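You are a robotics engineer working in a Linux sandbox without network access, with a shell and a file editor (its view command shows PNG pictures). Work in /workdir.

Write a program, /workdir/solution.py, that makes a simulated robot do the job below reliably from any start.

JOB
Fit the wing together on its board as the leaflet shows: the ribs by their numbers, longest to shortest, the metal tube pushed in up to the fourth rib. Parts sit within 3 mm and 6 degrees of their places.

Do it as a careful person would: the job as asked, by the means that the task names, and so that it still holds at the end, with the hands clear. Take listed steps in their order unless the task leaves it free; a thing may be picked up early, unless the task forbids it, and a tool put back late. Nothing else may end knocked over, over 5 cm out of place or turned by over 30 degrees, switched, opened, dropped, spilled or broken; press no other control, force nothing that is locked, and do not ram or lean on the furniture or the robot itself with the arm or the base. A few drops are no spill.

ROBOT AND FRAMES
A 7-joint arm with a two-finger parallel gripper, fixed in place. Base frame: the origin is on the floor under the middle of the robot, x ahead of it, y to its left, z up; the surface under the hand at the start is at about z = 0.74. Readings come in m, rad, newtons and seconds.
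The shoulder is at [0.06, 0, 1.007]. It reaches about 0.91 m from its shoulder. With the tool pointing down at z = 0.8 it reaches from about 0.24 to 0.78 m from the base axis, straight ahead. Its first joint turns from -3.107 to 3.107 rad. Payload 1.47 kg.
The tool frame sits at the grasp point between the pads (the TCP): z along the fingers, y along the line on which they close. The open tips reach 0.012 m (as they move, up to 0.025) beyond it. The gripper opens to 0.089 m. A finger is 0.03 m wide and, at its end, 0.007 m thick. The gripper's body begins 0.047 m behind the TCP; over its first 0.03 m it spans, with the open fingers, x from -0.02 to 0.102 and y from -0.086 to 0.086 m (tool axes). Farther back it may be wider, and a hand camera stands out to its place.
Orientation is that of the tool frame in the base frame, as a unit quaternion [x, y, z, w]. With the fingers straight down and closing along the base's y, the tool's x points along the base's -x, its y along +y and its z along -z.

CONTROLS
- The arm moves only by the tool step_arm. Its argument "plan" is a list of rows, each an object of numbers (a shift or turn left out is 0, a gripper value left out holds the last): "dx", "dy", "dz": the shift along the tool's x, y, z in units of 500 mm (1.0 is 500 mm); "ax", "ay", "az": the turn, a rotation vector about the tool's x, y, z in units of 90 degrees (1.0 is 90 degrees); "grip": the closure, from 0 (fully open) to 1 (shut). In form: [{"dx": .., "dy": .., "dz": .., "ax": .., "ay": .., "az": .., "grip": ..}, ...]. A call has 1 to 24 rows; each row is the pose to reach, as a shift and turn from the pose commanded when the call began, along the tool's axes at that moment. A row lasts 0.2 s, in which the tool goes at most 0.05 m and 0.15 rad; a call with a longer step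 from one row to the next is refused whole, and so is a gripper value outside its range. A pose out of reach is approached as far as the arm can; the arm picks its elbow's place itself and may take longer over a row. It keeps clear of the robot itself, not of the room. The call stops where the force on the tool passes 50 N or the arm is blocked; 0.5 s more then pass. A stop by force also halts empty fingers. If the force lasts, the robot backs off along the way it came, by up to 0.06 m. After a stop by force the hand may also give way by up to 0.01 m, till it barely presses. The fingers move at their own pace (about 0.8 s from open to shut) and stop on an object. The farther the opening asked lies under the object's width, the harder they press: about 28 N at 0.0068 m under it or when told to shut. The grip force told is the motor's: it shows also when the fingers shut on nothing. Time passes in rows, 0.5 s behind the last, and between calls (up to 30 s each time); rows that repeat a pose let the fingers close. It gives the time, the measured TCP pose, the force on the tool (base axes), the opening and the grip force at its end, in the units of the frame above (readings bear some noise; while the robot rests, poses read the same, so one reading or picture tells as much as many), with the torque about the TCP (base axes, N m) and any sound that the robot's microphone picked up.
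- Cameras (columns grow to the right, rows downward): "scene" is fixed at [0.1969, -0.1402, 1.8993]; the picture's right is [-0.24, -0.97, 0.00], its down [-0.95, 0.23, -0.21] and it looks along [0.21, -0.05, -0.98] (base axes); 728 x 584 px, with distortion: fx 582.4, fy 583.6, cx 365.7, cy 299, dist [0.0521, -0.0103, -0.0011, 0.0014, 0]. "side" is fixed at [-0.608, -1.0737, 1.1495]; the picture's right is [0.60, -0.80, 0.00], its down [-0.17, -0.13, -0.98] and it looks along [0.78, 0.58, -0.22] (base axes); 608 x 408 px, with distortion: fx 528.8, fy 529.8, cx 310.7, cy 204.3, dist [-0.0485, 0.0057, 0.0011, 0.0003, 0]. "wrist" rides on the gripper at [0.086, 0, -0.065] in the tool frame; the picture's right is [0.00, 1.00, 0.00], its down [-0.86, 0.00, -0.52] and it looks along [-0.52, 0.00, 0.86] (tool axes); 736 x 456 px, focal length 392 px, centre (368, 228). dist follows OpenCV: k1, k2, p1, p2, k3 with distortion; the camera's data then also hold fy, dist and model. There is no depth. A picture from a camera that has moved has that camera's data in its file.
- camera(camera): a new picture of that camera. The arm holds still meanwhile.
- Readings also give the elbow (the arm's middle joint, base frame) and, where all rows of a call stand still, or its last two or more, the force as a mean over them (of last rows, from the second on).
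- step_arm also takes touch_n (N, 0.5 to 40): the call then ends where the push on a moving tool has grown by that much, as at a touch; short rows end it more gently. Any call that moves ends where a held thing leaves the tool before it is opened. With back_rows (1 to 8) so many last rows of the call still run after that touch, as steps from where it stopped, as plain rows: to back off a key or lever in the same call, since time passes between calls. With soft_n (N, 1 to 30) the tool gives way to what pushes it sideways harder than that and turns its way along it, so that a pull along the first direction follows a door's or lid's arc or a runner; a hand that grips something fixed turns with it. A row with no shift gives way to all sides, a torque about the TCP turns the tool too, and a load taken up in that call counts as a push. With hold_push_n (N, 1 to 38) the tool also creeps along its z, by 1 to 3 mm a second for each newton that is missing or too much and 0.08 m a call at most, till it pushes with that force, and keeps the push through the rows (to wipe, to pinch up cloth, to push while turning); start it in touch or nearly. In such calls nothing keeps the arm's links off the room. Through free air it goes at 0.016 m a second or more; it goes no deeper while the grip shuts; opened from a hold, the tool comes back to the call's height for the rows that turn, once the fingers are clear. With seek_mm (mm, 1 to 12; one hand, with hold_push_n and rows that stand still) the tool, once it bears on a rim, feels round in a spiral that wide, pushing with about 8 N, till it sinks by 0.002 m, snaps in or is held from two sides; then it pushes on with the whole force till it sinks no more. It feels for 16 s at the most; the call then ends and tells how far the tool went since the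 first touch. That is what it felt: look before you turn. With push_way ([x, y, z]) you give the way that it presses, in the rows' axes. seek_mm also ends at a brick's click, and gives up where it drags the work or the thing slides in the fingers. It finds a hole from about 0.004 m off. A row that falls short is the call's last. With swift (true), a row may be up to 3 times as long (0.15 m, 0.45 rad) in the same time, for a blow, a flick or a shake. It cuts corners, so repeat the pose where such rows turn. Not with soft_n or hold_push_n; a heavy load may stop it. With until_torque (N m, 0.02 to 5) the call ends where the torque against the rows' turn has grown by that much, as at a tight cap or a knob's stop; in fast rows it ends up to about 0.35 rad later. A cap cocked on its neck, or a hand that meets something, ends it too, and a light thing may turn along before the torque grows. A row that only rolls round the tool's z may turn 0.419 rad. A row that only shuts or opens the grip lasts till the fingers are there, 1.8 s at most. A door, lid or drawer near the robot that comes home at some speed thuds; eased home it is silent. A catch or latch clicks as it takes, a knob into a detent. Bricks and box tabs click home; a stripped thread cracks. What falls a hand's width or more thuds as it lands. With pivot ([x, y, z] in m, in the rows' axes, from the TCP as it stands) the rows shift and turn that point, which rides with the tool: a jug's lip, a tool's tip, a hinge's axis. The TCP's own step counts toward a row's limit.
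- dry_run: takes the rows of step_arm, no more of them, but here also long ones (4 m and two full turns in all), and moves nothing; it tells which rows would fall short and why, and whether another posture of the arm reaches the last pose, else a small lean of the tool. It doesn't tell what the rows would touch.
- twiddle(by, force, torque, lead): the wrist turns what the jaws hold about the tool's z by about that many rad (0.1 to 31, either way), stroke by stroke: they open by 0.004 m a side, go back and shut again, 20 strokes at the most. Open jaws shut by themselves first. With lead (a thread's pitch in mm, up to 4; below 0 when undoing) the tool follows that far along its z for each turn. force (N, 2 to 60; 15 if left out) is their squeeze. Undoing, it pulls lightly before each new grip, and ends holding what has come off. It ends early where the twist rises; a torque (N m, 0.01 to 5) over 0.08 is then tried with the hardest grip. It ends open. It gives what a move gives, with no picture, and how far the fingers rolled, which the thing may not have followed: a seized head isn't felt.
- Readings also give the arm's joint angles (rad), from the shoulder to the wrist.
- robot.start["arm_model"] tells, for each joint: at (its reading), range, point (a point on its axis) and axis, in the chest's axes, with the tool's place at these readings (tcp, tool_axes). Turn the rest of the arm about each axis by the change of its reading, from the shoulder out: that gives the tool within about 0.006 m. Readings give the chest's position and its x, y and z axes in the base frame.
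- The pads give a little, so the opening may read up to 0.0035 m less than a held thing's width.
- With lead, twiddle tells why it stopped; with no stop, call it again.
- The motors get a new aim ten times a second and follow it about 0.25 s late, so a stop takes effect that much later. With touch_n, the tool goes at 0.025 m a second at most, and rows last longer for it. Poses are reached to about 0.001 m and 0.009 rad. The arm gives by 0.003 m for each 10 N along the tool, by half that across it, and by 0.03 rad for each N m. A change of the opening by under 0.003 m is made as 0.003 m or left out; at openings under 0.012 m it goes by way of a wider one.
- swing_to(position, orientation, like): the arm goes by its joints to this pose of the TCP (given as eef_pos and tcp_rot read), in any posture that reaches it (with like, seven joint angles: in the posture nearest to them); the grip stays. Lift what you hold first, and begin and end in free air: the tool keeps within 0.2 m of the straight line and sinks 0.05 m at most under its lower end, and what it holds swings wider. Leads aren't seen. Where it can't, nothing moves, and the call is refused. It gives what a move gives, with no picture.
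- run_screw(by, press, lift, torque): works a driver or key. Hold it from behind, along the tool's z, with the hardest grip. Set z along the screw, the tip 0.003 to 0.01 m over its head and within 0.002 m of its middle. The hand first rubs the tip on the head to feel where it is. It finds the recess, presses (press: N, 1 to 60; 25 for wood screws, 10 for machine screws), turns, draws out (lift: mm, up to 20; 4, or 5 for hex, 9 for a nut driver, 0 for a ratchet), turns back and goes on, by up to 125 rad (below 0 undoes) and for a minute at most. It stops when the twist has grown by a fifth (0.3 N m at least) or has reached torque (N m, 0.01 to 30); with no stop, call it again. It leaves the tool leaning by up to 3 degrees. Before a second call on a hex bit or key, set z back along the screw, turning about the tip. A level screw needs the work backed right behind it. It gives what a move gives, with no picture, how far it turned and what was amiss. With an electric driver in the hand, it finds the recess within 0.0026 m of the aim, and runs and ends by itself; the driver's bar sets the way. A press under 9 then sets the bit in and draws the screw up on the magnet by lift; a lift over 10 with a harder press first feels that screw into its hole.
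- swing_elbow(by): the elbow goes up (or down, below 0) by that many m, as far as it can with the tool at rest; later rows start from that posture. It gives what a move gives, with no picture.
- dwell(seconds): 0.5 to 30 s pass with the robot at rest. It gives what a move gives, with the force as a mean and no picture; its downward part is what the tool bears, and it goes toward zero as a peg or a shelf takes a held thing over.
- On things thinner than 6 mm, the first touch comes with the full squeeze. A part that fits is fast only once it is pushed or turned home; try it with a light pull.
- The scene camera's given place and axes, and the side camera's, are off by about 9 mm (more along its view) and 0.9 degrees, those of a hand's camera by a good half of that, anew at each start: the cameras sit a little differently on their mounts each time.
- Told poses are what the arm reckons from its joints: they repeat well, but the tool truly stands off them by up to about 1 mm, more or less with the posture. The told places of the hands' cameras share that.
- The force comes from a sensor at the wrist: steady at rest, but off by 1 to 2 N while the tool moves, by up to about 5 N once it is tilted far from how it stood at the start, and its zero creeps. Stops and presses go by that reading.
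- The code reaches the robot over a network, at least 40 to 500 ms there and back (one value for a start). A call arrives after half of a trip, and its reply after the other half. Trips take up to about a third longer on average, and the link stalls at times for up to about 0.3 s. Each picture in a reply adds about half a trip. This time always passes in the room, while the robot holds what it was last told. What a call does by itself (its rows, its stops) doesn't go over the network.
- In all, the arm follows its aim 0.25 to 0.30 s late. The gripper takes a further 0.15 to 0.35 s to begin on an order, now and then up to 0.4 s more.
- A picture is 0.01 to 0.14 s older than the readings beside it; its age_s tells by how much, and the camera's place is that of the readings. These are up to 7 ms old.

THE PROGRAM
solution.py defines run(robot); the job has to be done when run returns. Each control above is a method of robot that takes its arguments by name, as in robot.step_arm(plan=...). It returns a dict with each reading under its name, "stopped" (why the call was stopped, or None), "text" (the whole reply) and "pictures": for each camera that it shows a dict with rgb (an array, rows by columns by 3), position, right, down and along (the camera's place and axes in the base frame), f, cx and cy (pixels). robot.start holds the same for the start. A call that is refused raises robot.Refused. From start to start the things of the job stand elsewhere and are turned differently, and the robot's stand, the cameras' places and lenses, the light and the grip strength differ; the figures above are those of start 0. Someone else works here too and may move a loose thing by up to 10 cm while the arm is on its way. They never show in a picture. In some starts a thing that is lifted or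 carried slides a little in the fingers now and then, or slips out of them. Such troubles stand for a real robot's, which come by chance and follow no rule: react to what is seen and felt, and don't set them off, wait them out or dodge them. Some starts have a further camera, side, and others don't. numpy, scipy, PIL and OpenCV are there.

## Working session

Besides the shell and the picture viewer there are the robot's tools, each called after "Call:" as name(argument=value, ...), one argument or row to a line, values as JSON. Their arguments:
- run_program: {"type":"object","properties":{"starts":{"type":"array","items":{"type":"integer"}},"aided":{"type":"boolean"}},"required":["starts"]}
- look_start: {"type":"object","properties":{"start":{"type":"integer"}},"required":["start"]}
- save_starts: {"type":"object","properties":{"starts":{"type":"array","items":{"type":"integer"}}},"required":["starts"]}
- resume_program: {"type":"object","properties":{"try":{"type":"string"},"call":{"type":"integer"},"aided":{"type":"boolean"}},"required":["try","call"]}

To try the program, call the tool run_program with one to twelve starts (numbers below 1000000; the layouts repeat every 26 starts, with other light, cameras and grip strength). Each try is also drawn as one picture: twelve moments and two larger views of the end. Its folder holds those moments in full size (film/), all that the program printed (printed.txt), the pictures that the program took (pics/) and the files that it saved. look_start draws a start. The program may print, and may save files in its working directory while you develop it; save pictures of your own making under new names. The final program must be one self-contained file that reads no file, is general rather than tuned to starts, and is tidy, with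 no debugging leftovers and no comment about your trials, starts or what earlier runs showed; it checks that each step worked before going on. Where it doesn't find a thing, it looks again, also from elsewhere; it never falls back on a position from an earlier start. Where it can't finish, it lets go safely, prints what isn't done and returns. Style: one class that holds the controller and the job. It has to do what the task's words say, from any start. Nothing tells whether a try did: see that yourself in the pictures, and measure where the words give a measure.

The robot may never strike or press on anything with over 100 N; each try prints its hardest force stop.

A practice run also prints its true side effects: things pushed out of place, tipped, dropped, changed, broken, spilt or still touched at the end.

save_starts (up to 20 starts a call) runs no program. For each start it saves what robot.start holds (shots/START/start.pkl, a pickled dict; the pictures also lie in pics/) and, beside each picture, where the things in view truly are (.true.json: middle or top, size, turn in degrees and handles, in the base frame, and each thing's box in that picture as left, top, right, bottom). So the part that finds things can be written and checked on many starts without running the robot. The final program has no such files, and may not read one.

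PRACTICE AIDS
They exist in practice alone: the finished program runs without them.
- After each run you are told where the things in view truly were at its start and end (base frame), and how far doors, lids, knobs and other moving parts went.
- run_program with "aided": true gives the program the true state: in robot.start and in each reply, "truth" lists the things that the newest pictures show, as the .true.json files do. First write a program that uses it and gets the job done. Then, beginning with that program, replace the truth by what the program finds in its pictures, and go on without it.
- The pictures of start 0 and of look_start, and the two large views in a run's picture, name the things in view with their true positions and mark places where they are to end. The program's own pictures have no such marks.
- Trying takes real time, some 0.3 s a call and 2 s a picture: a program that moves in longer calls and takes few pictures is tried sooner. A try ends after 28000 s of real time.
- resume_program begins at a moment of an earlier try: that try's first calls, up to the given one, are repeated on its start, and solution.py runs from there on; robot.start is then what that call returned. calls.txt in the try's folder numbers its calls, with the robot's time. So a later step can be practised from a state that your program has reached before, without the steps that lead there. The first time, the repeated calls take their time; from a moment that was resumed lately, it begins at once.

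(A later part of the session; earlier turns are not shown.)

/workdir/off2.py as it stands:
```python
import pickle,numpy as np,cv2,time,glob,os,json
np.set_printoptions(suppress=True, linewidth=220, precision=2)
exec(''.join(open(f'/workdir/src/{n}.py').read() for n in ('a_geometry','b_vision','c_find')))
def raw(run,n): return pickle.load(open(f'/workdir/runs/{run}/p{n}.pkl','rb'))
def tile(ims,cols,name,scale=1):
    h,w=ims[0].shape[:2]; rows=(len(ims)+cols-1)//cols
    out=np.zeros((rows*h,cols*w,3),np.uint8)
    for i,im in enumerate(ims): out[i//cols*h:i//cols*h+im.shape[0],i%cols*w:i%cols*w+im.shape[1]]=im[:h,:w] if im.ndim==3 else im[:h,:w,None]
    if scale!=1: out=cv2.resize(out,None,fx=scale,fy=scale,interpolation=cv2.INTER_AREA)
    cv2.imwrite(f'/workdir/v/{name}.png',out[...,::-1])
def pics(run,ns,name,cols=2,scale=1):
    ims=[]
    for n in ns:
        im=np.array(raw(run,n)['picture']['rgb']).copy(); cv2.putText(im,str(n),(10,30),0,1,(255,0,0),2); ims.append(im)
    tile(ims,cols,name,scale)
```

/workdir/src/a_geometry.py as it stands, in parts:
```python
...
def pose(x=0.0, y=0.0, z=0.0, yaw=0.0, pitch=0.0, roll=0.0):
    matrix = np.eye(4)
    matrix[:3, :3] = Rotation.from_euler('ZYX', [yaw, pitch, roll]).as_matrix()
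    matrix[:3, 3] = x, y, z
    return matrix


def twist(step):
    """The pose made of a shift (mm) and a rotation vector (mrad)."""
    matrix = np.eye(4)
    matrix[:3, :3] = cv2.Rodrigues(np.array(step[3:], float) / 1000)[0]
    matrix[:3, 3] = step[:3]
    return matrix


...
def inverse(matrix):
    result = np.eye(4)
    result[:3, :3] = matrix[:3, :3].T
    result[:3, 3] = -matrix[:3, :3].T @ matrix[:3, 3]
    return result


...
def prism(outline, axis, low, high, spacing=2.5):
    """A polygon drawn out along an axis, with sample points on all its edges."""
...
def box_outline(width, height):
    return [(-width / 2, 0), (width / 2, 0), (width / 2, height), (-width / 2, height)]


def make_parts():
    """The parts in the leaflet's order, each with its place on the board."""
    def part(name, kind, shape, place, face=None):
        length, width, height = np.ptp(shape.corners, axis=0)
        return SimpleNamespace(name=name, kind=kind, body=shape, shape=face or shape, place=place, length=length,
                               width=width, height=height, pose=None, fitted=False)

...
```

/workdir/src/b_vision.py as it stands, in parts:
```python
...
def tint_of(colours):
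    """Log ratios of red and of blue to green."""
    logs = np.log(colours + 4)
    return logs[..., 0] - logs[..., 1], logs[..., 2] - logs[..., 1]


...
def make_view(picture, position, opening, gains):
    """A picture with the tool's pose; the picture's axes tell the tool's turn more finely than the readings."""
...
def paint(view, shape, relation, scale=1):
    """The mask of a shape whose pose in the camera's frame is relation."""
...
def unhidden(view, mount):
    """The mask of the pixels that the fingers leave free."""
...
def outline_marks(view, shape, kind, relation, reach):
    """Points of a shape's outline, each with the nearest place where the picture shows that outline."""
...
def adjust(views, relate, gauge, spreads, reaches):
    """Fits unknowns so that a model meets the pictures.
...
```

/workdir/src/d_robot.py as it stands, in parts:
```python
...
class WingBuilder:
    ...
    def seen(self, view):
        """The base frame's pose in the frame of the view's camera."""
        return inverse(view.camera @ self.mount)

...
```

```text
truly, at the start (base frame, m): main spar middle [0.5, -0.25, 0.759], turned -2.0 degrees; rear spar middle [0.499, -0.282, 0.758], turned -2.0 degrees; leading edge middle [0.495, -0.345, 0.759], turned -2.0 degrees; trailing edge middle [0.494, -0.385, 0.756], turned -2.0 degrees; carbon spar middle [0.497, -0.313, 0.756], turned -2.0 degrees; joiner tube middle [0.493, -0.426, 0.756], turned -2.0 degrees; plywood rib middle [0.445, 0.392, 0.757], turned -111.0 degrees; plywood rib middle [0.417, 0.319, 0.757], turned -111.0 degrees; plywood rib middle [0.463, 0.441, 0.756], turned -111.0 degrees; plywood rib middle [0.398, 0.271, 0.756], turned -111.0 degrees; plywood rib middle [0.435, 0.368, 0.756], turned -111.0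 degrees; plywood rib middle [0.454, 0.416, 0.755], turned -111.0 degrees; plywood rib middle [0.408, 0.295, 0.755], turned -111.0 degrees; plywood rib middle [0.426, 0.343, 0.754], turned -111.0 degrees; wing tip block middle [0.489, 0.568, 0.748], turned 84.0 degrees; rib rack middle [0.431, 0.356, 0.745], turned -111.0 degrees
truly, at the end (base frame, m): main spar middle [0.5, -0.25, 0.759], turned -2.0 degrees; rear spar middle [0.499, -0.282, 0.758], turned -2.0 degrees; leading edge middle [0.495, -0.345, 0.759], turned -2.0 degrees; trailing edge middle [0.494, -0.385, 0.756], turned -2.0 degrees; carbon spar middle [0.497, -0.313, 0.756], turned -2.0 degrees; joiner tube middle [0.493, -0.426, 0.756], turned -2.0 degrees; plywood rib middle [0.445, 0.392, 0.757], turned -111.0 degrees; plywood rib middle [0.417, 0.319, 0.757], turned -111.0 degrees; plywood rib middle [0.463, 0.441, 0.756], turned -111.0 degrees; plywood rib middle [0.398, 0.271, 0.756], turned -111.0 degrees; plywood rib middle [0.435, 0.368, 0.756], turned -111.0 degrees; plywood rib middle [0.454, 0.416, 0.755], turned -111.0 degrees; plywood rib middle [0.408, 0.295, 0.755], turned -111.0 degrees; plywood rib middle [0.426, 0.343, 0.754], turned -111.0 degrees; wing tip block middle [0.489, 0.568, 0.748], turned 84.0 degrees; rib rack middle [0.431, 0.356, 0.745], turned -111.0 degrees
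] TAG 9 wide strain 0.0
   ~42.3 at [ 445.1   -0.3 1079.1] h-0 e[ 0.2 -1.1 -0.7  0.9  1.9 -2.6] F[1.8, -0.9, 1.5] M[0.11, 0.34, 0.07] o88.8 g0.0  
   #pic 9 e[ 0.2 -1.  -0.7  0.3  2.2 -4.4] j[-0.332, -0.77, 0.265, 2.546, 0.316, 0.817, -0.244]
[44] TAG 10 wide strain 0.0
   ~46.9 at [ 437.6 -401.2 1079.1] h-47 e[-0.  -0.1  0.2  0.4 -5.3  1.3] F[0.1, -1.1, 0.9] M[0.2, 0.06, 0.06] o88.8 g0.1  
   #pic 10 e[-0.2 -0.3  0.1  0.9 -4.3 -0.1] j[-0.789, -0.138, -0.024, 2.08, -0.005, 0.66, 0.003]
[48] TAG 11 main spar strain 0.0
   ~51.5 at [ 498.4 -295.8  887. ] h-92 e[-0.7 -0.5 -0.3  2.4 -3.4 -1. ] F[0.3, -0.3, 0.3] M[0.03, 0.05, 0.01] o88.8 g0.1  
   #pic 11 e[-0.5 -0.2 -0.7  1.9 -1.8 -1.5] j[-0.756, 0.319, 0.145, 1.862, 0.047, 1.019, 0.962]
[53] TAG 12 rear spar strain 0.0
   ~54.5 at [ 497.4 -327.8  886. ] h-92 e[-0.1  0.5 -0.1  2.4 -3.4 -1. ] F[0.1, 0.0, 0.4] M[-0.01, 0.03, 0.0] o88.8 g0.1  
   #pic 12 e[-0.4  0.4 -0.2  1.9 -1.8 -1.5] j[-0.778, 0.377, 0.119, 1.78, 0.045, 1.047, 0.916]
[56] TAG 13 leading edge strain 0.0
   ~57.7 at [ 493.4 -390.8  887. ] h-92 e[ 0.   0.4  0.3  2.4 -3.4 -1. ] F[0.2, -0.2, 0.3] M[0.03, 0.03, 0.02] o88.8 g0.0  
   #pic 13 e[-0.3  0.3  0.   1.9 -1.8 -1.1] j[-0.824, 0.504, 0.079, 1.581, 0.044, 1.124, 0.831]
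[59] TAG 14 trailing edge strain 0.0
   ~60.7 at [ 492.4 -430.8  884. ] h-92 e[-0.3  0.  -0.1  2.4 -3.4 -1. ] F[0.3, 0.0, 0.5] M[0.0, 0.05, 0.01] o88.8 g0.1  
   #pic 14 e[-0.2 -0.1 -0.1  2.1 -1.6 -1.4] j[-0.85, 0.607, 0.056, 1.424, 0.045, 1.18, 0.782]
[62] TAG 15 carbon spar strain 0.0
   ~63.9 at [ 495.4 -358.8  884. ] h-92 e[-0.6 -0.4 -0.   1.  -1.9 -1. ] F[0.5, 0.1, 0.3] M[-0.03, 0.06, 0.01] o88.8 g0.1  
   #pic 15 e[-0.5 -0.5 -0.2  1.8 -1.6 -0.9] j[-0.813, 0.442, 0.113, 1.689, 0.037, 1.077, 0.878]
[65] TAG 16 tube strain 0.0
   ~67.5 at [ 492.2 -447.8  852. ] h-92 e[-0.9  0.3 -0.   2.4 -3.4 -1. ] F[0.3, 0.0, -0.2] M[0.01, 0.05, 0.01] o88.8 g0.0  
   #pic 16 e[-0.9  0.2 -0.2  1.7 -1.8 -1.2] j[-0.869, 0.686, 0.059, 1.391, 0.038, 1.138, 0.764]
[69] TAG 17 rack strain 0.0
   ~75.1 at [393.4 370.  883.8] h-21 e[ 0.1 -0.4  0.1 -0.4  0.8  0.9] F[0.9, -1.1, 1.5] M[0.2, 0.22, 0.07] o88.8 g0.0  
   #pic 17 e[ 0.1 -0.4  0.1 -0.2  0.4 -1.1] j[-0.997, -0.372, 1.96, 2.21, -0.298, 0.693, 1.595]
[76] TAG 18 tip strain 0.0
   ~80.0 at [464.9 536.  859.9] h53 e[ 0.1 -0.2 -0.2 -0.6  1.5 -4.5] F[2.0, -0.1, 1.5] M[-0.07, 0.34, 0.11] o88.8 g0.0  
   #pic 18 e[-0.2  0.2 -0.2 -2.9  0.6 -3.2] j[-1.944, -0.546, 2.873, 1.866, 0.442, 0.22, -0.326]
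end

start 16: the program ran to its end; ended at 77 s after 54 calls; force stops 0; side effects: none; picture: runs/010_start16/film.png
truly, at the start (base frame, m): main spar middle [0.606, 0.095, 0.759], turned 46.0 degrees; rear spar middle [0.605, 0.052, 0.759], turned 50.0 degrees; leading edge middle [0.673, 0.028, 0.759], turned 46.0 degrees; trailing edge middle [0.702, 0.0, 0.756], turned 46.0 degrees; carbon spar middle [0.65, 0.05, 0.756], turned 46.0 degrees; joiner tube middle [0.731, -0.028, 0.756], turned 46.0 degrees; plywood rib middle [0.276, 0.688, 0.757], turned -81.0 degrees; plywood rib middle [0.287, 0.611, 0.757], turned -81.0 degrees; plywood rib middle [0.268, 0.74, 0.756], turned -81.0 degrees; plywood rib middle [0.295, 0.56, 0.756], turned -81.0 degrees; plywood rib middle [0.279, 0.662, 0.756], turned -81.0 degrees; plywood rib middle [0.272, 0.714, 0.755], turned -81.0 degrees; plywood rib middle [0.291, 0.585, 0.755], turned -81.0 degrees; plywood rib middle [0.283, 0.637, 0.754], turned -81.0 degrees; wing tip block middle [0.163, 0.453, 0.748], turned 56.0 degrees; strip rest middle [0.667, 0.034, 0.748], turned -44.0 degrees
truly, at the end (base frame, m): main spar middle [0.606, 0.095, 0.759], turned 46.0 degrees; rear spar middle [0.605, 0.052, 0.759], turned 50.0 degrees; leading edge middle [0.673, 0.028, 0.759], turned 46.0 degrees; trailing edge middle [0.702, 0.0, 0.756], turned 46.0 degrees; carbon spar middle [0.65, 0.05, 0.756], turned 46.0 degrees; joiner tube middle [0.731, -0.028, 0.756], turned 46.0 degrees; plywood rib middle [0.276, 0.688, 0.757], turned -81.0 degrees; plywood rib middle [0.287, 0.611, 0.757], turned -81.0 degrees; plywood rib middle [0.268, 0.74, 0.756], turned -81.0 degrees; plywood rib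 middle [0.295, 0.56, 0.756], turned -81.0 degrees; plywood rib middle [0.279, 0.662, 0.756], turned -81.0 degrees; plywood rib middle [0.272, 0.714, 0.755], turned -81.0 degrees; plywood rib middle [0.291, 0.585, 0.755], turned -81.0 degrees; plywood rib middle [0.283, 0.637, 0.754], turned -81.0 degrees; wing tip block middle [0.163, 0.453, 0.748], turned 56.0 degrees; rib rack middle [0.281, 0.65, 0.745], turned -81.0 degrees
36] TAG 9 wide strain 0.0
   ~39.3 at [ 417.6  283.  1079.7] h38 e[ 0.4  1.  -0.5  0.9  2.   1.3] F[0.0, -0.1, 0.2] M[0.0, 0.01, 0.01] o88.9 g0.0  
   #pic 9 e[ 0.4  1.  -0.4  2.3  2.  -0.4] j[0.019, -0.557, 0.55, 2.356, 0.483, 0.764, -0.36]
[40] TAG 10 wide strain 0.0
   ~44.5 at [ 699.    -9.5 1079.7] h-1 e[-0.5 -1.   0.2 -5.1 -2.5 -3.9] F[0.2, -0.6, 0.2] M[0.07, 0.06, 0.03] o88.9 g0.0  
   #pic 10 e[-0.4 -0.8  0.  -2.6 -1.4 -3.6] j[-0.377, 0.168, 0.393, 1.74, -0.112, 0.705, 0.072]
[46] TAG 11 main spar strain 0.0
   ~48.7 at [639.   63.2 887. ] h-44 e[-1.1  0.2  0.5  1.5  2.3 -0.3] F[-0.1, -0.1, 0.0] M[0.0, -0.01, -0.01] o88.9 g0.1  
   #pic 11 e[-1.2  0.   0.   2.8  2.4 -1.7] j[-0.206, 0.52, 0.361, 1.595, -0.112, 1.117, 0.935]
[50] TAG 12 rear spar strain 0.0
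   ~51.3 at [640.1  22.5 887. ] h-40 e[-0.3  0.9  0.   1.1 -2.6  1.1] F[-0.4, -0.3, -0.3] M[0.04, -0.05, 0.0] o88.9 g0.0  
   #pic 12 e[-1.2  0.4 -0.2  1.7 -3.5 -2.3] j[-0.264, 0.524, 0.347, 1.585, -0.112, 1.138, 0.796]
[52] TAG 13 leading edge strain 0.0
   ~54.1 at [706.   -3.8 887. ] h-44 e[-0.5 -0.6 -1.   0.1 -1.4  1.6] F[0.2, 0.1, 0.1] M[-0.01, 0.04, 0.0] o88.9 g0.0  
   #pic 13 e[-0.8 -0.6 -0.2  1.9 -3.1  0.7] j[-0.208, 0.778, 0.291, 1.161, -0.136, 1.299, 0.822]
[55] TAG 14 trailing edge strain 0.0
   ~57.1 at [720.8 -18.2 889.4] h-44 e[-0.4 -0.3  0.1  0.9 -5.1  0.9] F[-0.5, 0.2, -0.4] M[-0.04, -0.07, 0.0] o88.9 g0.0  
   #pic 14 e[-0.5 -0.3  0.1  3.7 -5.2  0.4] j[-0.209, 0.728, 0.293, 1.258, -0.244, 1.152, 0.874]
[58] TAG 15 carbon spar strain 0.0
   ~59.9 at [683.   18.2 884. ] h-44 e[-0.5 -0.8 -1.3 -4.8  2.7  0. ] F[-0.2, 0.1, -0.3] M[-0.02, -0.02, 0.0] o88.9 g0.1  
   #pic 15 e[-1.  -0.6 -0.4 -2.8  0.1 -0.5] j[-0.223, 0.684, 0.333, 1.335, -0.148, 1.225, 0.871]
[61] TAG 16 tube strain 0.0
   ~63.0 at [736.2 -33.  854.2] h-44 e[-0.4 -0.4 -0.6  1.6 -3.2  3.5] F[0.1, -0.6, -0.1] M[0.1, 0.02, -0.01] o88.9 g0.0  
   #pic 16 e[-0.7 -0.3 -0.4  1.8 -4.6  1.3] j[-0.197, 0.826, 0.255, 1.189, -0.241, 1.121, 0.848]
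[64] TAG 17 rack strain 0.0
   ~70.2 at [241.8 643.4 883.8] h9 e[ 0.5 -0.1 -0.  -2.9  1.5  2.4] F[-0.6, -0.4, -0.2] M[0.05, -0.07, 0.02] o88.9 g0.0  
   #pic 17 e[ 0.4 -0.1 -0.1 -1.8  0.7  1.4] j[1.04, 0.745, 0.586, 1.414, -1.028, 1.169, 1.796]
[71] TAG 18 tip strain 0.0
   ~75.3 at [154.1 413.9 859.9] h77 e[-0.1 -1.  -0.2 -0.9  0.3 -0.2] F[0.1, 0.2, -0.3] M[0.0, 0.01, -0.01] o88.9 g0.1  
   #pic 18 e[ 0.  -0.8 -0.3 -0.6 -0.4 -2. ] j[1.292, -0.141, 0.119, 2.819, 0.246, -0.079, -0.185]
end
```

```bash
cd /workdir; ls -la --time-style=full-iso runs/010_start0/p1.pkl runs/010_start*/film.png | cut -c30-; grep -h calibrated runs/010_*/printed.txt; grep -h -A3 "dict_keys" runs/010_start0/printed.txt | cut -c1-600; python3 -c "
from off2 import *
ims=[]
for s in (0,8,20,24):
    for n in (8,10):
        im=np.array(raw(f'010_start{s}',n)['picture']['rgb']).copy(); cv2.putText(im,f'{s}/{n}',(10,30),0,1,(255,0,0),2); ims.append(im)
tile(ims,2,'a')"
```

```text
056 1970-01-01 00:00:00.000000000 +0000 runs/010_start0/film.png
187 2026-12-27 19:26:35.819281552 +0000 runs/010_start0/p1.pkl
182 1970-01-01 00:00:00.000000000 +0000 runs/010_start1/film.png
565 1970-01-01 00:00:00.000000000 +0000 runs/010_start13/film.png
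754 1970-01-01 00:00:00.000000000 +0000 runs/010_start16/film.png
231 1970-01-01 00:00:00.000000000 +0000 runs/010_start20/film.png
491 1970-01-01 00:00:00.000000000 +0000 runs/010_start21/film.png
971 1970-01-01 00:00:00.000000000 +0000 runs/010_start22/film.png
923 1970-01-01 00:00:00.000000000 +0000 runs/010_start24/film.png
771 1970-01-01 00:00:00.000000000 +0000 runs/010_start32/film.png
839 1970-01-01 00:00:00.000000000 +0000 runs/010_start4/film.png
732 1970-01-01 00:00:00.000000000 +0000 runs/010_start5/film.png
005 1970-01-01 00:00:00.000000000 +0000 runs/010_start8/film.png
[32] calibrated [  0.66  -4.45  -0.86  -2.57  -1.94 -13.9   -0.26   3.15  -0.8   26.86] 6015 [ 424.87 -150.02  759.2 ] -89.96
[31] calibrated [-4.13  0.32 10.06 -1.52 -0.37 -6.15 -3.66 -1.22 -0.74 -0.37] 5183 [425.11  -0.34 759.26] -90.02
[29] calibrated [ 0.43  4.87  5.88  2.24 -2.69  9.87 -1.72 -5.31 -0.78  1.66] 4861 [441.29 300.66 759.22] -44.9
[31] calibrated [ 2.88 -4.94 -1.52  1.47 -4.76  2.72  0.68  5.03 -0.2   0.57] 5885 [406.58 265.44 759.8 ] -44.97
[32] calibrated [-0.38 -2.41 -0.33  9.08 -5.14  0.93 -3.06  5.57  0.39 -0.1 ] 5824 [371.23 371.33 760.39] -45.01
[34] calibrated [ 7.71  2.35 -3.49 -6.85  7.28 -0.65 11.36 -3.5  -0.06 -0.75] 6080 [441.8  300.25 759.94] -45.04
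[29] calibrated [ 0.14 -1.84  2.48  0.58 12.77 -4.15  4.12  1.47 -1.2   0.91] 5442 [405.96 264.71 758.8 ] -44.95
[32] calibrated [-0.87 -0.57  5.44  6.28  2.79  0.48 -0.99  1.49 -0.2  -0.05] 5208 [425.19   0.   759.8 ] -90.0
[33] calibrated [ 3.86  1.83 -1.73 -1.62 -2.15 -4.21  1.63 -2.49 -0.85 -0.34] 6126 [425.16  -0.31 759.15] -90.02
[32] calibrated [ 4.83 -0.33 -5.64  3.2   0.63 -4.01  3.1   2.22  0.51 -0.18] 6124 [406.28 335.93 760.51] -45.01
[33] calibrated [-3.13  3.58 -5.42  0.65 -3.65 -2.75 -5.9  -2.58  0.21 -0.59] 5223 [477.3  336.19 760.21] -45.03
[30] calibrated [ 0.66  0.55  3.08 -5.49  7.03  0.36  3.49 -2.8  -0.31 -0.06] 5340 [335.83 335.9  759.69] -45.0
dict_keys(['stopped', 'text', 'taken', 'truth', 'pictures']) taken {'position': array([0.43, 0.27, 1.18]), 'right': array([ 0.6, -0.8, -0. ]), 'down': array([-0.8, -0.6,  0. ]), 'along': array([-0., -0., -1.]), 'f': 392.3, 'cx': 368.0, 'cy': 228.0, 'age_s': 0.036}
[37] TAG 9 wide strain 0.0
   ~40.8 at [ 447.1 -136.6 1079.1] h-19 e[ 0.1 -0.4 -0.  -1.4 -2.4 -1.9] F[-0.3, 0.1, 0.4] M[-0.01, -0.02, 0.0] o88.8 g0.1  
   #pic 9 e[ 0.  -0.6 -0.1  0.1 -5.  -2.5] j[-0.506, -0.642, 0.141, 2.491, 0.145, 0.754, -0.112]
```

View /workdir/v/a.png

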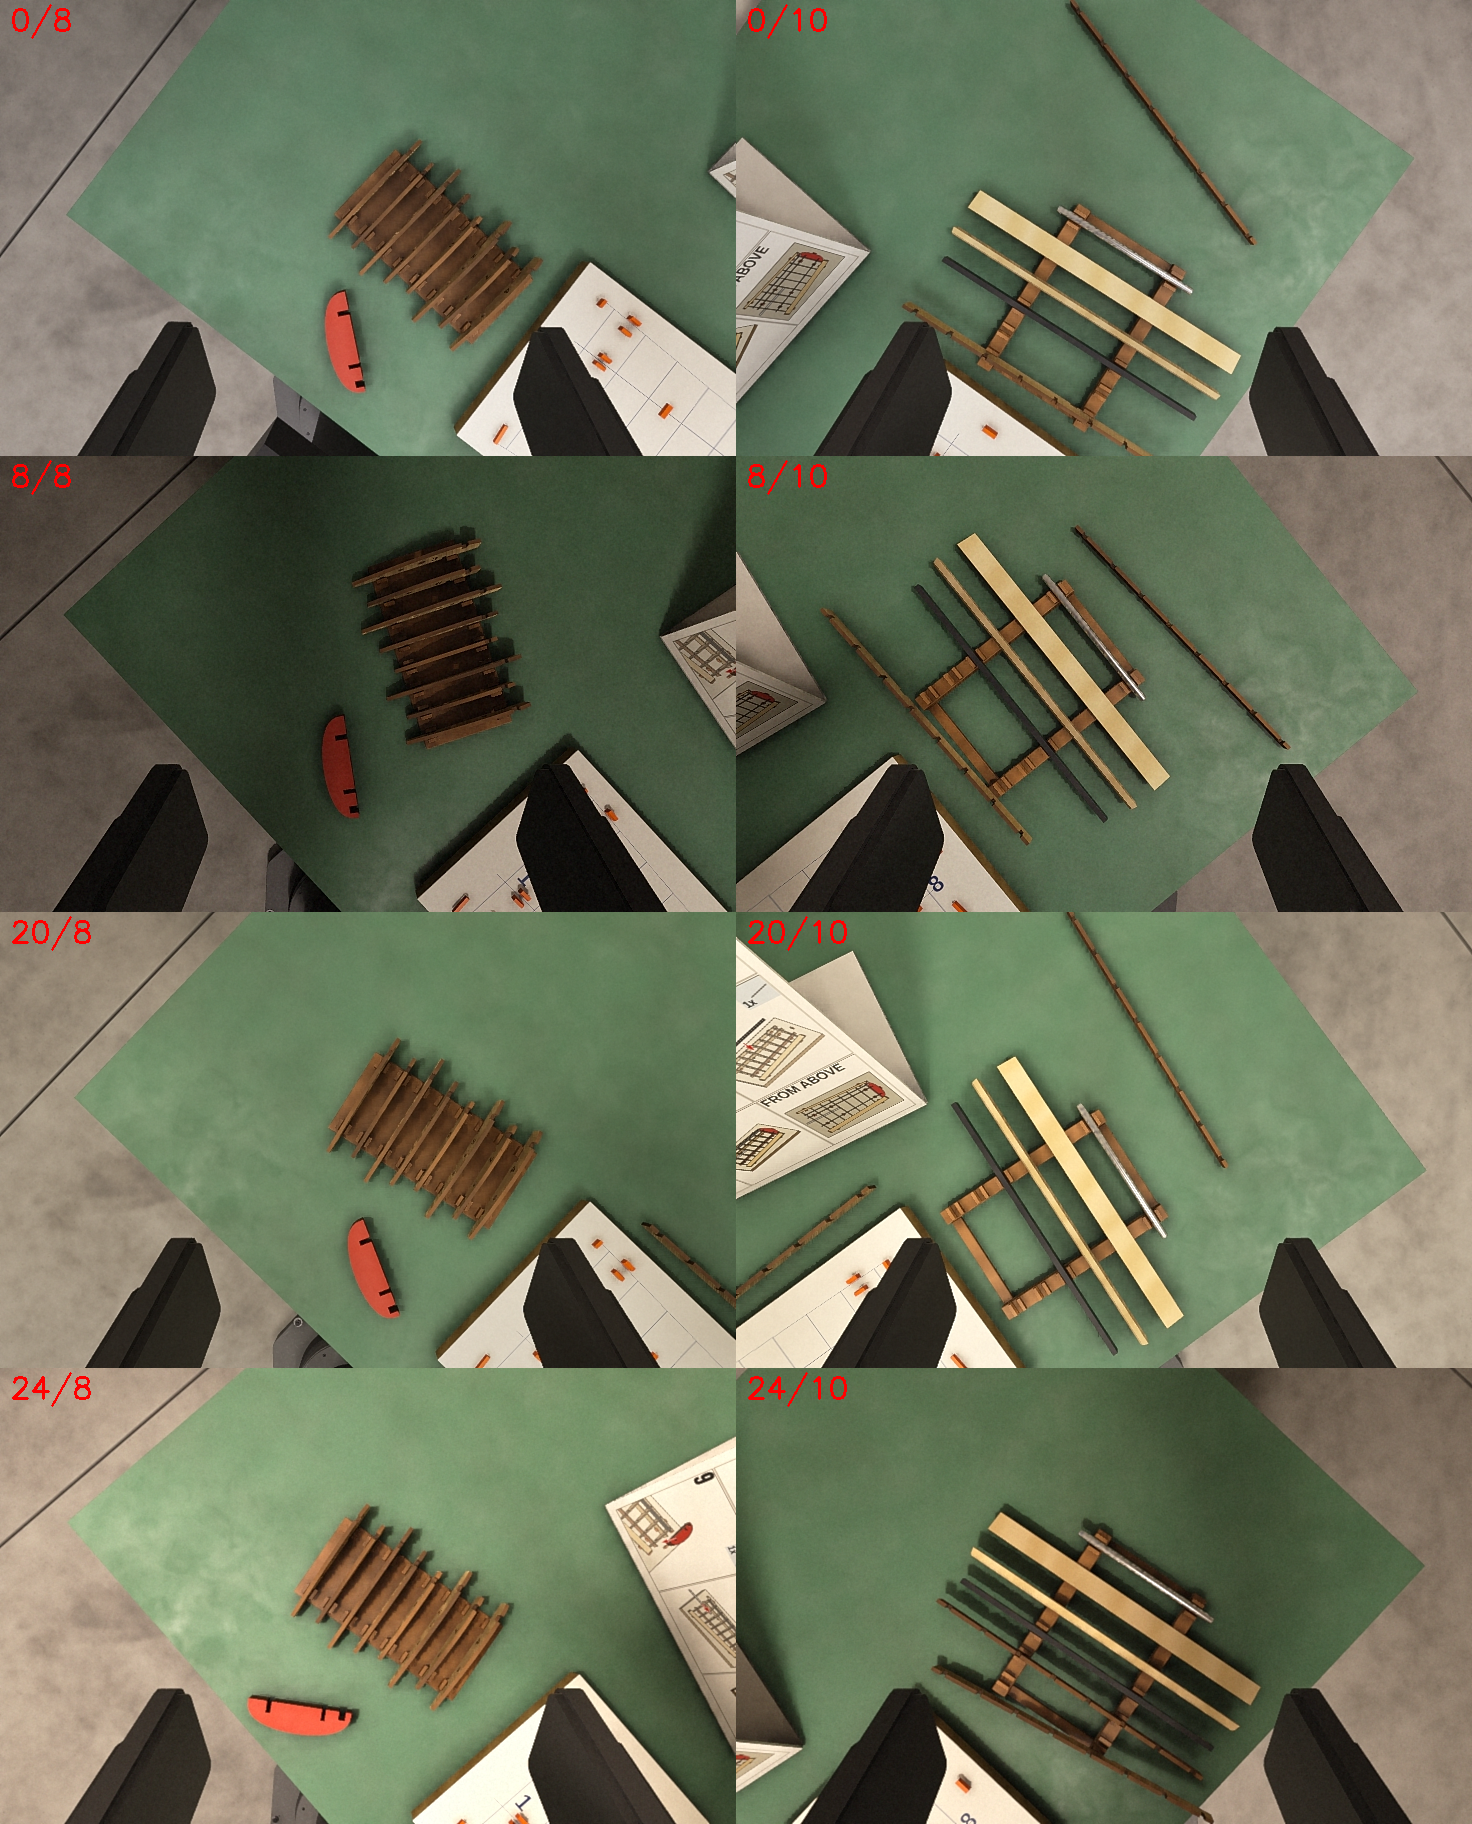

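```bash
cd /workdir; cat >> off2.py <<'E'
PARTS=make_parts(); SHEET=prism(box_outline(235,.1),0,-210,210,50)
STARTS=[0,1,4,5,8,13,20,21,22,24,32,16]
def load(run,n,ref=None):
    r=raw(run,n); q=r if ref is None else raw(run,ref)
    v=make_view(r['picture'],r['position'],r['opening'],q['gains']); v.free=unhidden(v,q['mount']); v.camera=v.camera@q['mount']; v.seen=inverse(v.camera)
    v.board=paint(v,SHEET,v.seen@q['board']); v.B=q['board']; v.rgb=np.array(r['picture']['rgb']); v.raw=r; v.name=f'{run[4:]}/{n}'
    return v
def truths(run,ns):
    out={}
    for n in ns:
        for t in raw(run,n)['truth'] or []:
            name={'joiner tube':'tube','wing tip block':'tip block'}.get(t['name'],t['name']); yaw=np.radians(t['yaw'])
            if name=='plywood rib': name='rib %d'%round((156-t['size'][1]*1000)/6+1); yaw+=np.pi/2
            if name=='tip block': yaw+=np.pi/2
            h=[p.height for p in PARTS if p.name==name]
            out[name]=pose(t['centre'][0]*1000,t['centre'][1]*1000,t['centre'][2]*1000-(h[0]/2 if h else 0),yaw)
    return out
def fit(part,guess,views,spreads,reaches=(8,4,2.5,2)):
    values,count=adjust(views,lambda x:[v.seen@guess@twist(x) for v in views],lambda v,rel,reach:outline_marks(v,part.shape,part.kind,rel,reach),spreads,reaches)
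    return guess@twist(values),count,values
E
cat > t7.py <<'E'
from off2 import *
for k,(i,n) in enumerate(((0,11),(1,12),(2,13),(3,14),(12,15),(14,16))):
    p=PARTS[i]; print(p.name)
    for s in STARTS:
        run=f'010_start{s}'; T=truths(run,range(8,19))[p.name]; row=[]
        vs=[load(run,n),load(run,10 if not(s==20 and i==0) else 9)]
        F,c,val=fit(p,T,vs,[3,3,3,10,60,30])
        for v in vs:
            m=cv2.erode(paint(v,p.shape,v.seen@F),np.ones((3,3),np.uint8))&v.free
            col=v.image[m>0]; r,b=tint_of(col)
            if not len(col): continue
            q=lambda a:' '.join('%5.2f'%x for x in np.percentile(a,[15,50,85]))
            row.append(f'r {q(r)} b {q(b)} g/w {q(col[:,1]/v.white)}')
        print(f'{s:2d} {c:4d}',val.round(0),' | '.join(row))
E
python3 t7.py
```

```text
main spar
 0  411 [-0.  1. -1.  1. -0.  7.] r  0.19  0.22  0.32 b -0.60 -0.47 -0.38 g/w  0.35  0.50  0.65 | r  0.19  0.23  0.32 b -0.53 -0.44 -0.37 g/w  0.35  0.44  0.53
 1  508 [-1. -0. -0. 51.  0. -3.] r  0.19  0.25  0.31 b -0.57 -0.47 -0.34 g/w  0.33  0.37  0.45 | r  0.20  0.27  0.30 b -0.43 -0.37 -0.31 g/w  0.31  0.37  0.45
 4  483 [-1.  0.  0. -4.  0.  8.] r  0.20  0.25  0.30 b -0.60 -0.49 -0.38 g/w  0.33  0.43  0.51 | r  0.19  0.26  0.30 b -0.56 -0.45 -0.36 g/w  0.27  0.35  0.43
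 5  476 [ -1.  -0.   0. -10.  -2.   2.] r  0.25  0.32  0.38 b -0.72 -0.55 -0.36 g/w  0.28  0.34  0.46 | r  0.21  0.30  0.37 b -0.67 -0.49 -0.35 g/w  0.25  0.32  0.43
 8  628 [ -0.   0.  -0.  -4. -47.  -1.] r  0.17  0.22  0.33 b -0.54 -0.47 -0.35 g/w  0.33  0.49  0.63 | r  0.18  0.24  0.36 b -0.54 -0.44 -0.35 g/w  0.27  0.39  0.53
13  512 [-2.  0. -1. -6.  2. -6.] r  0.19  0.23  0.35 b -0.50 -0.42 -0.34 g/w  0.41  0.70  0.78 | r  0.25  0.33  0.41 b -0.69 -0.44 -0.29 g/w  0.19  0.27  0.47
20  637 [-0.  0.  1.  6. -1. -0.] r  0.16  0.22  0.31 b -0.59 -0.46 -0.35 g/w  0.28  0.34  0.42 | r  0.16  0.25  0.30 b -0.42 -0.37 -0.30 g/w  0.35  0.41  0.46
21  467 [ -1.   0.  -0. -10.   0.  -1.] r  0.19  0.23  0.30 b -0.57 -0.47 -0.38 g/w  0.36  0.44  0.51 | r  0.19  0.25  0.30 b -0.52 -0.44 -0.37 g/w  0.34  0.40  0.48
22  641 [-3.  0. -3.  4.  7.  5.] r  0.17  0.20  0.31 b -0.57 -0.48 -0.37 g/w  0.34  0.44  0.48 | r  0.18  0.23  0.30 b -0.58 -0.48 -0.39 g/w  0.24  0.31  0.38
24  538 [-1.  1. -1. -1. 62. -4.] r  0.23  0.29  0.34 b -0.60 -0.50 -0.34 g/w  0.29  0.35  0.49 | r  0.22  0.29  0.35 b -0.60 -0.44 -0.32 g/w  0.22  0.29  0.39
32  491 [-1. -0. -1. -7. -1.  1.] r  0.18  0.23  0.29 b -0.59 -0.47 -0.37 g/w  0.38  0.46  0.56 | r  0.18  0.25  0.29 b -0.56 -0.45 -0.37 g/w  0.29  0.37  0.45
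16  445 [-1.  1. -0.  4. -0. -4.] r  0.19  0.25  0.31 b -0.58 -0.48 -0.38 g/w  0.33  0.45  0.57 | r  0.20  0.26  0.30 b -0.52 -0.44 -0.37 g/w  0.28  0.35  0.43
rear spar
 0  512 [-1.  0.  0. -1.  2. -5.] r  0.29  0.38  0.44 b -0.57 -0.44 -0.34 g/w  0.15  0.19  0.43 | r  0.25  0.30  0.48 b -0.71 -0.36 -0.29 g/w  0.14  0.35  0.48
 1  546 [-1. -0. -0. -2.  1. -4.] r  0.30  0.44  0.49 b -0.53 -0.45 -0.34 g/w  0.21  0.27  0.49 | r  0.27  0.31  0.35 b -0.43 -0.36 -0.32 g/w  0.27  0.39  0.50
 4  556 [-1.  0.  1. -4.  1.  9.] r  0.29  0.43  0.49 b -0.60 -0.49 -0.36 g/w  0.19  0.27  0.52 | r  0.27  0.32  0.49 b -0.69 -0.42 -0.31 g/w  0.16  0.27  0.46
 5  496 [-1. -0.  1.  0. -1. -1.] r  0.33  0.45  0.51 b -0.61 -0.51 -0.39 g/w  0.29  0.34  0.48 | r  0.27  0.32  0.51 b -0.90 -0.39 -0.30 g/w  0.14  0.40  0.55
 8  516 [-1. -0. -0. -8. -0. -7.] r  0.30  0.40  0.48 b -0.61 -0.47 -0.34 g/w  0.15  0.22  0.42 | r  0.23  0.30  0.72 b -0.81 -0.35 -0.23 g/w  0.05  0.38  0.50
13  496 [-1.  0. -1. 11.  2. -6.] r  0.35  0.47  0.53 b -0.56 -0.46 -0.35 g/w  0.25  0.31  0.51 | r  0.28  0.34  0.57 b -1.04 -0.36 -0.27 g/w  0.11  0.39  0.55
20  599 [-1.  0. -1.  6. -2.  1.] r  0.29  0.41  0.47 b -0.64 -0.51 -0.35 g/w  0.17  0.22  0.44 | r  0.26  0.30  0.42 b -0.70 -0.37 -0.30 g/w  0.19  0.37  0.46
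21  541 [-2. -0.  0. -7.  1. -1.] r  0.30  0.45  0.51 b -0.62 -0.55 -0.37 g/w  0.19  0.28  0.45 | r  0.28  0.33  0.44 b -0.59 -0.41 -0.33 g/w  0.21  0.33  0.50
22  544 [-3.  1. -2. -2.  1. -6.] r  0.30  0.46  0.52 b -0.64 -0.54 -0.38 g/w  0.18  0.31  0.51 | r  0.27  0.32  0.48 b -0.72 -0.41 -0.33 g/w  0.18  0.34  0.43
24  533 [-1.  0. -0.  0. -1.  5.] r  0.29  0.40  0.49 b -0.56 -0.41 -0.31 g/w  0.16  0.19  0.54 | r  0.27  0.31  0.40 b -0.69 -0.38 -0.30 g/w  0.16  0.35  0.46
32  550 [-1. -0. -1. -5. -2.  0.] r  0.29  0.45  0.50 b -0.65 -0.54 -0.37 g/w  0.19  0.29  0.51 | r  0.27  0.33  0.48 b -0.67 -0.44 -0.32 g/w  0.18  0.26  0.47
16  535 [-1.  0. -0. -4. -1.  7.] r  0.31  0.46  0.52 b -0.62 -0.55 -0.37 g/w  0.20  0.30  0.46 | r  0.28  0.34  0.48 b -0.61 -0.43 -0.33 g/w  0.19  0.27  0.45
leading edge
 0  503 [-0.  0. -1.  6. -1.  6.] r  0.11  0.17  0.21 b -0.44 -0.37 -0.28 g/w  0.49  0.56  0.91 | r  0.10  0.12  0.16 b -0.37 -0.29 -0.25 g/w  0.56  0.84  0.90
 1  417 [-0. -0. -0.  9.  1. -4.] r  0.13  0.18  0.21 b -0.46 -0.39 -0.29 g/w  0.46  0.51  0.95 | r  0.11  0.12  0.14 b -0.32 -0.29 -0.26 g/w  0.77  0.91  0.95
 4  387 [ 0. -0.  0. -9.  1.  8.] r  0.08  0.11  0.16 b -0.38 -0.33 -0.28 g/w  0.56  0.86  0.94 | r  0.07  0.09  0.11 b -0.38 -0.29 -0.24 g/w  0.49  0.88  0.93
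 5  387 [ 1. -0.  1. -3. -2.  3.] r  0.11  0.14  0.17 b -0.36 -0.32 -0.28 g/w  0.90  1.09  1.24 | r  0.09  0.11  0.13 b -0.33 -0.29 -0.25 g/w  1.06  1.16  1.22
 8  411 [ 0.  1. -1. 16. -0.  8.] r  0.14  0.18  0.22 b -0.47 -0.38 -0.29 g/w  0.45  0.58  0.73 | r  0.12  0.15  0.18 b -0.36 -0.29 -0.23 g/w  0.45  0.76  0.83
13  392 [  0.   0.  -1. -12.   1.  -5.] r  0.15  0.17  0.19 b -0.33 -0.30 -0.26 g/w  1.00  1.27  1.48 | r  0.13  0.15  0.17 b -0.32 -0.27 -0.22 g/w  1.04  1.21  1.29
20  450 [-0. -0.  0.  6. -4. -8.] r  0.11  0.17  0.20 b -0.48 -0.40 -0.28 g/w  0.43  0.49  0.88 | r  0.08  0.10  0.14 b -0.38 -0.29 -0.24 g/w  0.51  0.82  0.88
21  453 [ 1. -1.  0.  1.  1.  7.] r  0.07  0.11  0.14 b -0.46 -0.37 -0.27 g/w  0.34  0.46  0.89 | r  0.07  0.09  0.10 b -0.34 -0.29 -0.25 g/w  0.68  0.88  0.93
22  419 [-3.  1. -4. 10. -0. -6.] r  0.10  0.15  0.19 b -0.47 -0.38 -0.28 g/w  0.48  0.54  0.94 | r  0.08  0.10  0.12 b -0.35 -0.30 -0.26 g/w  0.67  0.84  0.89
24  510 [ 0.  0. -0.  9. -1.  5.] r  0.12  0.24  0.30 b -0.65 -0.52 -0.28 g/w  0.32  0.38  1.18 | r  0.08  0.11  0.16 b -0.34 -0.30 -0.26 g/w  0.81  1.09  1.19
32  437 [ 1.  0. -1.  7.  1.  2.] r  0.08  0.16  0.19 b -0.49 -0.40 -0.28 g/w  0.44  0.51  0.92 | r  0.05  0.07  0.10 b -0.34 -0.28 -0.24 g/w  0.72  0.88  0.93
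16  400 [-1.  0. -0.  6. -7. -9.] r  0.11  0.18  0.21 b -0.50 -0.41 -0.30 g/w  0.43  0.52  0.88 | r  0.08  0.10  0.13 b -0.36 -0.30 -0.26 g/w  0.56  0.83  0.89
trailing edge
 0  503 [ 0.  0. -1.  4.  1.  7.] r  0.07  0.10  0.12 b -0.33 -0.28 -0.24 g/w  0.85  0.92  0.98 | r  0.07  0.08  0.10 b -0.31 -0.26 -0.22 g/w  0.92  0.96  0.99
 1  455 [-0. -0. -0.  4.  1. -5.] r  0.10  0.12  0.14 b -0.33 -0.30 -0.26 g/w  0.90  0.96  1.01 | r  0.09  0.10  0.12 b -0.32 -0.28 -0.24 g/w  0.93  0.97  1.01
 4  544 [-0.  0.  1. 20.  1.  8.] r  0.06  0.08  0.19 b -0.41 -0.30 -0.25 g/w  0.38  0.94  0.98 | r  0.05  0.06  0.08 b -0.32 -0.27 -0.23 g/w  0.89  0.92  0.95
 5  508 [ 1.  0.  1. 20. -1.  3.] r  0.13  0.16  0.19 b -0.37 -0.33 -0.28 g/w  0.59  1.04  1.14 | r  0.13  0.15  0.17 b -0.35 -0.32 -0.28 g/w  0.92  0.99  1.06
 8  467 [ 0. -0. -0.  0. -1.  8.] r  0.08  0.10  0.14 b -0.33 -0.29 -0.24 g/w  0.84  0.97  1.03 | r  0.07  0.09  0.11 b -0.31 -0.27 -0.24 g/w  0.96  1.00  1.03
13  470 [-0. -0. -0. 17.  1. -7.] r  0.16  0.18  0.20 b -0.33 -0.29 -0.25 g/w  0.54  0.92  0.98 | r  0.16  0.17  0.19 b -0.32 -0.28 -0.25 g/w  0.99  1.04  1.09
20  539 [-0.  0.  0.  8.  1. -5.] r  0.08  0.10  0.13 b -0.35 -0.30 -0.25 g/w  0.78  0.85  0.90 | r  0.06  0.07  0.09 b -0.31 -0.26 -0.21 g/w  0.86  0.90  0.92
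21  452 [-0.  0.  0.  3.  1. -1.] r  0.06  0.08  0.10 b -0.33 -0.28 -0.23 g/w  0.88  0.93  0.96 | r  0.05  0.07  0.08 b -0.30 -0.25 -0.21 g/w  0.94  0.96  0.99
22  521 [-2.  0. -4. 23.  3. -6.] r  0.07  0.09  0.18 b -0.42 -0.32 -0.26 g/w  0.38  0.96  1.00 | r  0.06  0.08  0.10 b -0.34 -0.30 -0.26 g/w  0.89  0.93  0.97
24  449 [ 1.  0. -0.  1. -1.  5.] r  0.13  0.16  0.18 b -0.41 -0.35 -0.29 g/w  0.69  0.88  1.10 | r  0.13  0.15  0.17 b -0.37 -0.33 -0.29 g/w  0.68  0.89  0.99
32  541 [ 1. -0. -1.  6. -0.  1.] r  0.05  0.08  0.10 b -0.35 -0.30 -0.24 g/w  0.84  0.90  0.97 | r  0.03  0.04  0.06 b -0.31 -0.26 -0.21 g/w  0.91  0.94  0.97
16  527 [ 0.  1. -1.  0. -1. -4.] r  0.07  0.09  0.11 b -0.34 -0.30 -0.26 g/w  0.86  0.91  0.97 | r  0.06  0.07  0.09 b -0.33 -0.28 -0.24 g/w  0.90  0.94  0.96
carbon spar
 0  314 [ 0.  0. -0.  8. -0.  6.] r -0.11  0.01  0.06 b -0.22 -0.08  0.03 g/w  0.11  0.18  0.35 | r -0.05  0.02  0.05 b -0.06  0.00  0.04 g/w  0.23  0.27  0.31
 1  306 [ 0. -1.  0.  7.  0. -4.] r -0.11  0.01  0.05 b -0.18 -0.05  0.02 g/w  0.12  0.28  0.52 | r -0.06  0.01  0.04 b -0.05  0.00  0.02 g/w  0.25  0.27  0.31
 4  358 [ 0.  1.  1.  5. -1.  8.] r -0.07  0.01  0.04 b -0.22 -0.09  0.02 g/w  0.09  0.18  0.41 | r -0.06  0.01  0.03 b -0.10 -0.00  0.02 g/w  0.21  0.26  0.28
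 5  377 [ 1.  0.  2.  5. -2.  3.] r -0.07  0.03  0.11 b -0.21 -0.06  0.02 g/w  0.10  0.20  0.27 | r -0.01  0.03  0.07 b -0.06 -0.00  0.03 g/w  0.28  0.32  0.36
 8  304 [-0.  0.  0.  2.  0.  8.] r -0.14 -0.01  0.07 b -0.18 -0.05  0.05 g/w  0.12  0.18  0.27 | r -0.07  0.02  0.06 b -0.06  0.02  0.07 g/w  0.20  0.23  0.26
13  373 [-1.  1. -0.  5.  2. -6.] r -0.06  0.04  0.11 b -0.19 -0.04  0.04 g/w  0.12  0.20  0.29 | r -0.02  0.03  0.07 b -0.08  0.01  0.05 g/w  0.26  0.31  0.37
20  283 [-0.  0.  0.  7.  2. -4.] r -0.11  0.01  0.05 b -0.23 -0.10  0.02 g/w  0.11  0.19  0.48 | r -0.07  0.01  0.04 b -0.11 -0.00  0.02 g/w  0.20  0.27  0.32
21  291 [-1.  0.  0.  9. -1. -1.] r -0.20 -0.01  0.03 b -0.19 -0.08  0.02 g/w  0.13  0.24  0.39 | r -0.13  0.00  0.03 b -0.16 -0.01  0.02 g/w  0.23  0.27  0.34
22  314 [-1.  0. -3.  3.  1. -6.] r -0.10  0.01  0.05 b -0.26 -0.10  0.01 g/w  0.08  0.13  0.43 | r -0.05  0.01  0.03 b -0.05 -0.01  0.02 g/w  0.22  0.25  0.27
24  314 [-0.  1. -0.  9. -3.  3.] r -0.07  0.02  0.08 b -0.27 -0.05  0.03 g/w  0.10  0.29  0.71 | r -0.03  0.02  0.05 b -0.10 -0.01  0.03 g/w  0.21  0.30  0.33
32  244 [ 0. -0. -0. 10.  2.  3.] r -0.14  0.01  0.05 b -0.25 -0.09  0.02 g/w  0.11  0.22  0.54 | r -0.11  0.00  0.03 b -0.20 -0.00  0.03 g/w  0.17  0.27  0.34
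16  274 [ 0.  1. -0.  8. -2. -4.] r -0.10  0.00  0.05 b -0.21 -0.10  0.02 g/w  0.12  0.21  0.45 | r -0.07  0.00  0.03 b -0.09 -0.00  0.03 g/w  0.21  0.27  0.30
tube
 0  115 [-0. -1.  0. -1. 27. 22.] r -0.02  0.03  0.06 b -0.21 -0.05  0.02 g/w  0.44  0.70  0.93 | r -0.01  0.04  0.09 b -0.14 -0.05  0.02 g/w  0.48  0.69  1.00
 1  107 [-1. -1.  1.  0. 33.  7.] r -0.02  0.02  0.06 b -0.23 -0.05  0.02 g/w  0.43  0.72  1.04 | r -0.01  0.03  0.06 b -0.09 -0.04  0.02 g/w  0.55  0.69  0.99
 4   90 [ -1.  -0.  -3.   0. -10.  16.] r -0.03  0.03  0.07 b -0.25 -0.06  0.02 g/w  0.39  0.65  0.90 | r -0.03  0.02  0.04 b -0.07 -0.05  0.02 g/w  0.60  0.70  0.92
 5   83 [ 0. -1. -2.  0. -8. 10.] r -0.00  0.05  0.08 b -0.22 -0.08 -0.00 g/w  0.44  0.65  0.93 | r -0.01  0.04  0.07 b -0.11 -0.06  0.01 g/w  0.58  0.73  1.23
 8  119 [ -1.   0.  -1.   0. -17.  -3.] r -0.02  0.04  0.09 b -0.21 -0.05  0.02 g/w  0.42  0.57  0.80 | r -0.02  0.04  0.08 b -0.10 -0.03  0.04 g/w  0.39  0.64  0.89
13  100 [-0. -1. -3.  0.  4. -6.] r  0.01  0.06  0.10 b -0.24 -0.05  0.02 g/w  0.38  0.61  0.86 | r  0.01  0.05  0.09 b -0.11 -0.04  0.02 g/w  0.48  0.64  1.04
20  123 [-1. -2.  1.  0. 10.  8.] r -0.02  0.03  0.06 b -0.27 -0.05  0.03 g/w  0.41  0.65  0.89 | r -0.05  0.03  0.06 b -0.12 -0.03  0.06 g/w  0.48  0.66  1.00
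21  111 [-1. -2.  2. -0. 31. 10.] r -0.02  0.03  0.05 b -0.23 -0.06  0.02 g/w  0.43  0.69  0.94 | r -0.02  0.03  0.10 b -0.16 -0.04  0.03 g/w  0.48  0.68  1.03
22   99 [-2. -1. -5. -0.  5. 12.] r -0.07  0.02  0.06 b -0.23 -0.06  0.03 g/w  0.45  0.65  0.95 | r -0.03  0.03  0.08 b -0.18 -0.05  0.01 g/w  0.46  0.67  0.86
24   89 [ 1. -1.  1. -0.  1.  6.] r -0.02  0.04  0.09 b -0.27 -0.10 -0.03 g/w  0.40  0.65  1.00 | r -0.04  0.02  0.06 b -0.10 -0.05  0.05 g/w  0.47  0.62  1.15
32  123 [-0. -1. -0.  0. 15. 18.] r -0.06  0.00  0.04 b -0.28 -0.06  0.04 g/w  0.39  0.67  0.92 | r -0.05  0.02  0.04 b -0.08 -0.04  0.05 g/w  0.58  0.69  0.94
16  117 [-0. -1.  0. -1. 16. 10.] r -0.05  0.02  0.04 b -0.23 -0.06  0.02 g/w  0.42  0.67  0.91 | r -0.05  0.02  0.05 b -0.10 -0.04  0.03 g/w  0.54  0.67  1.06
```

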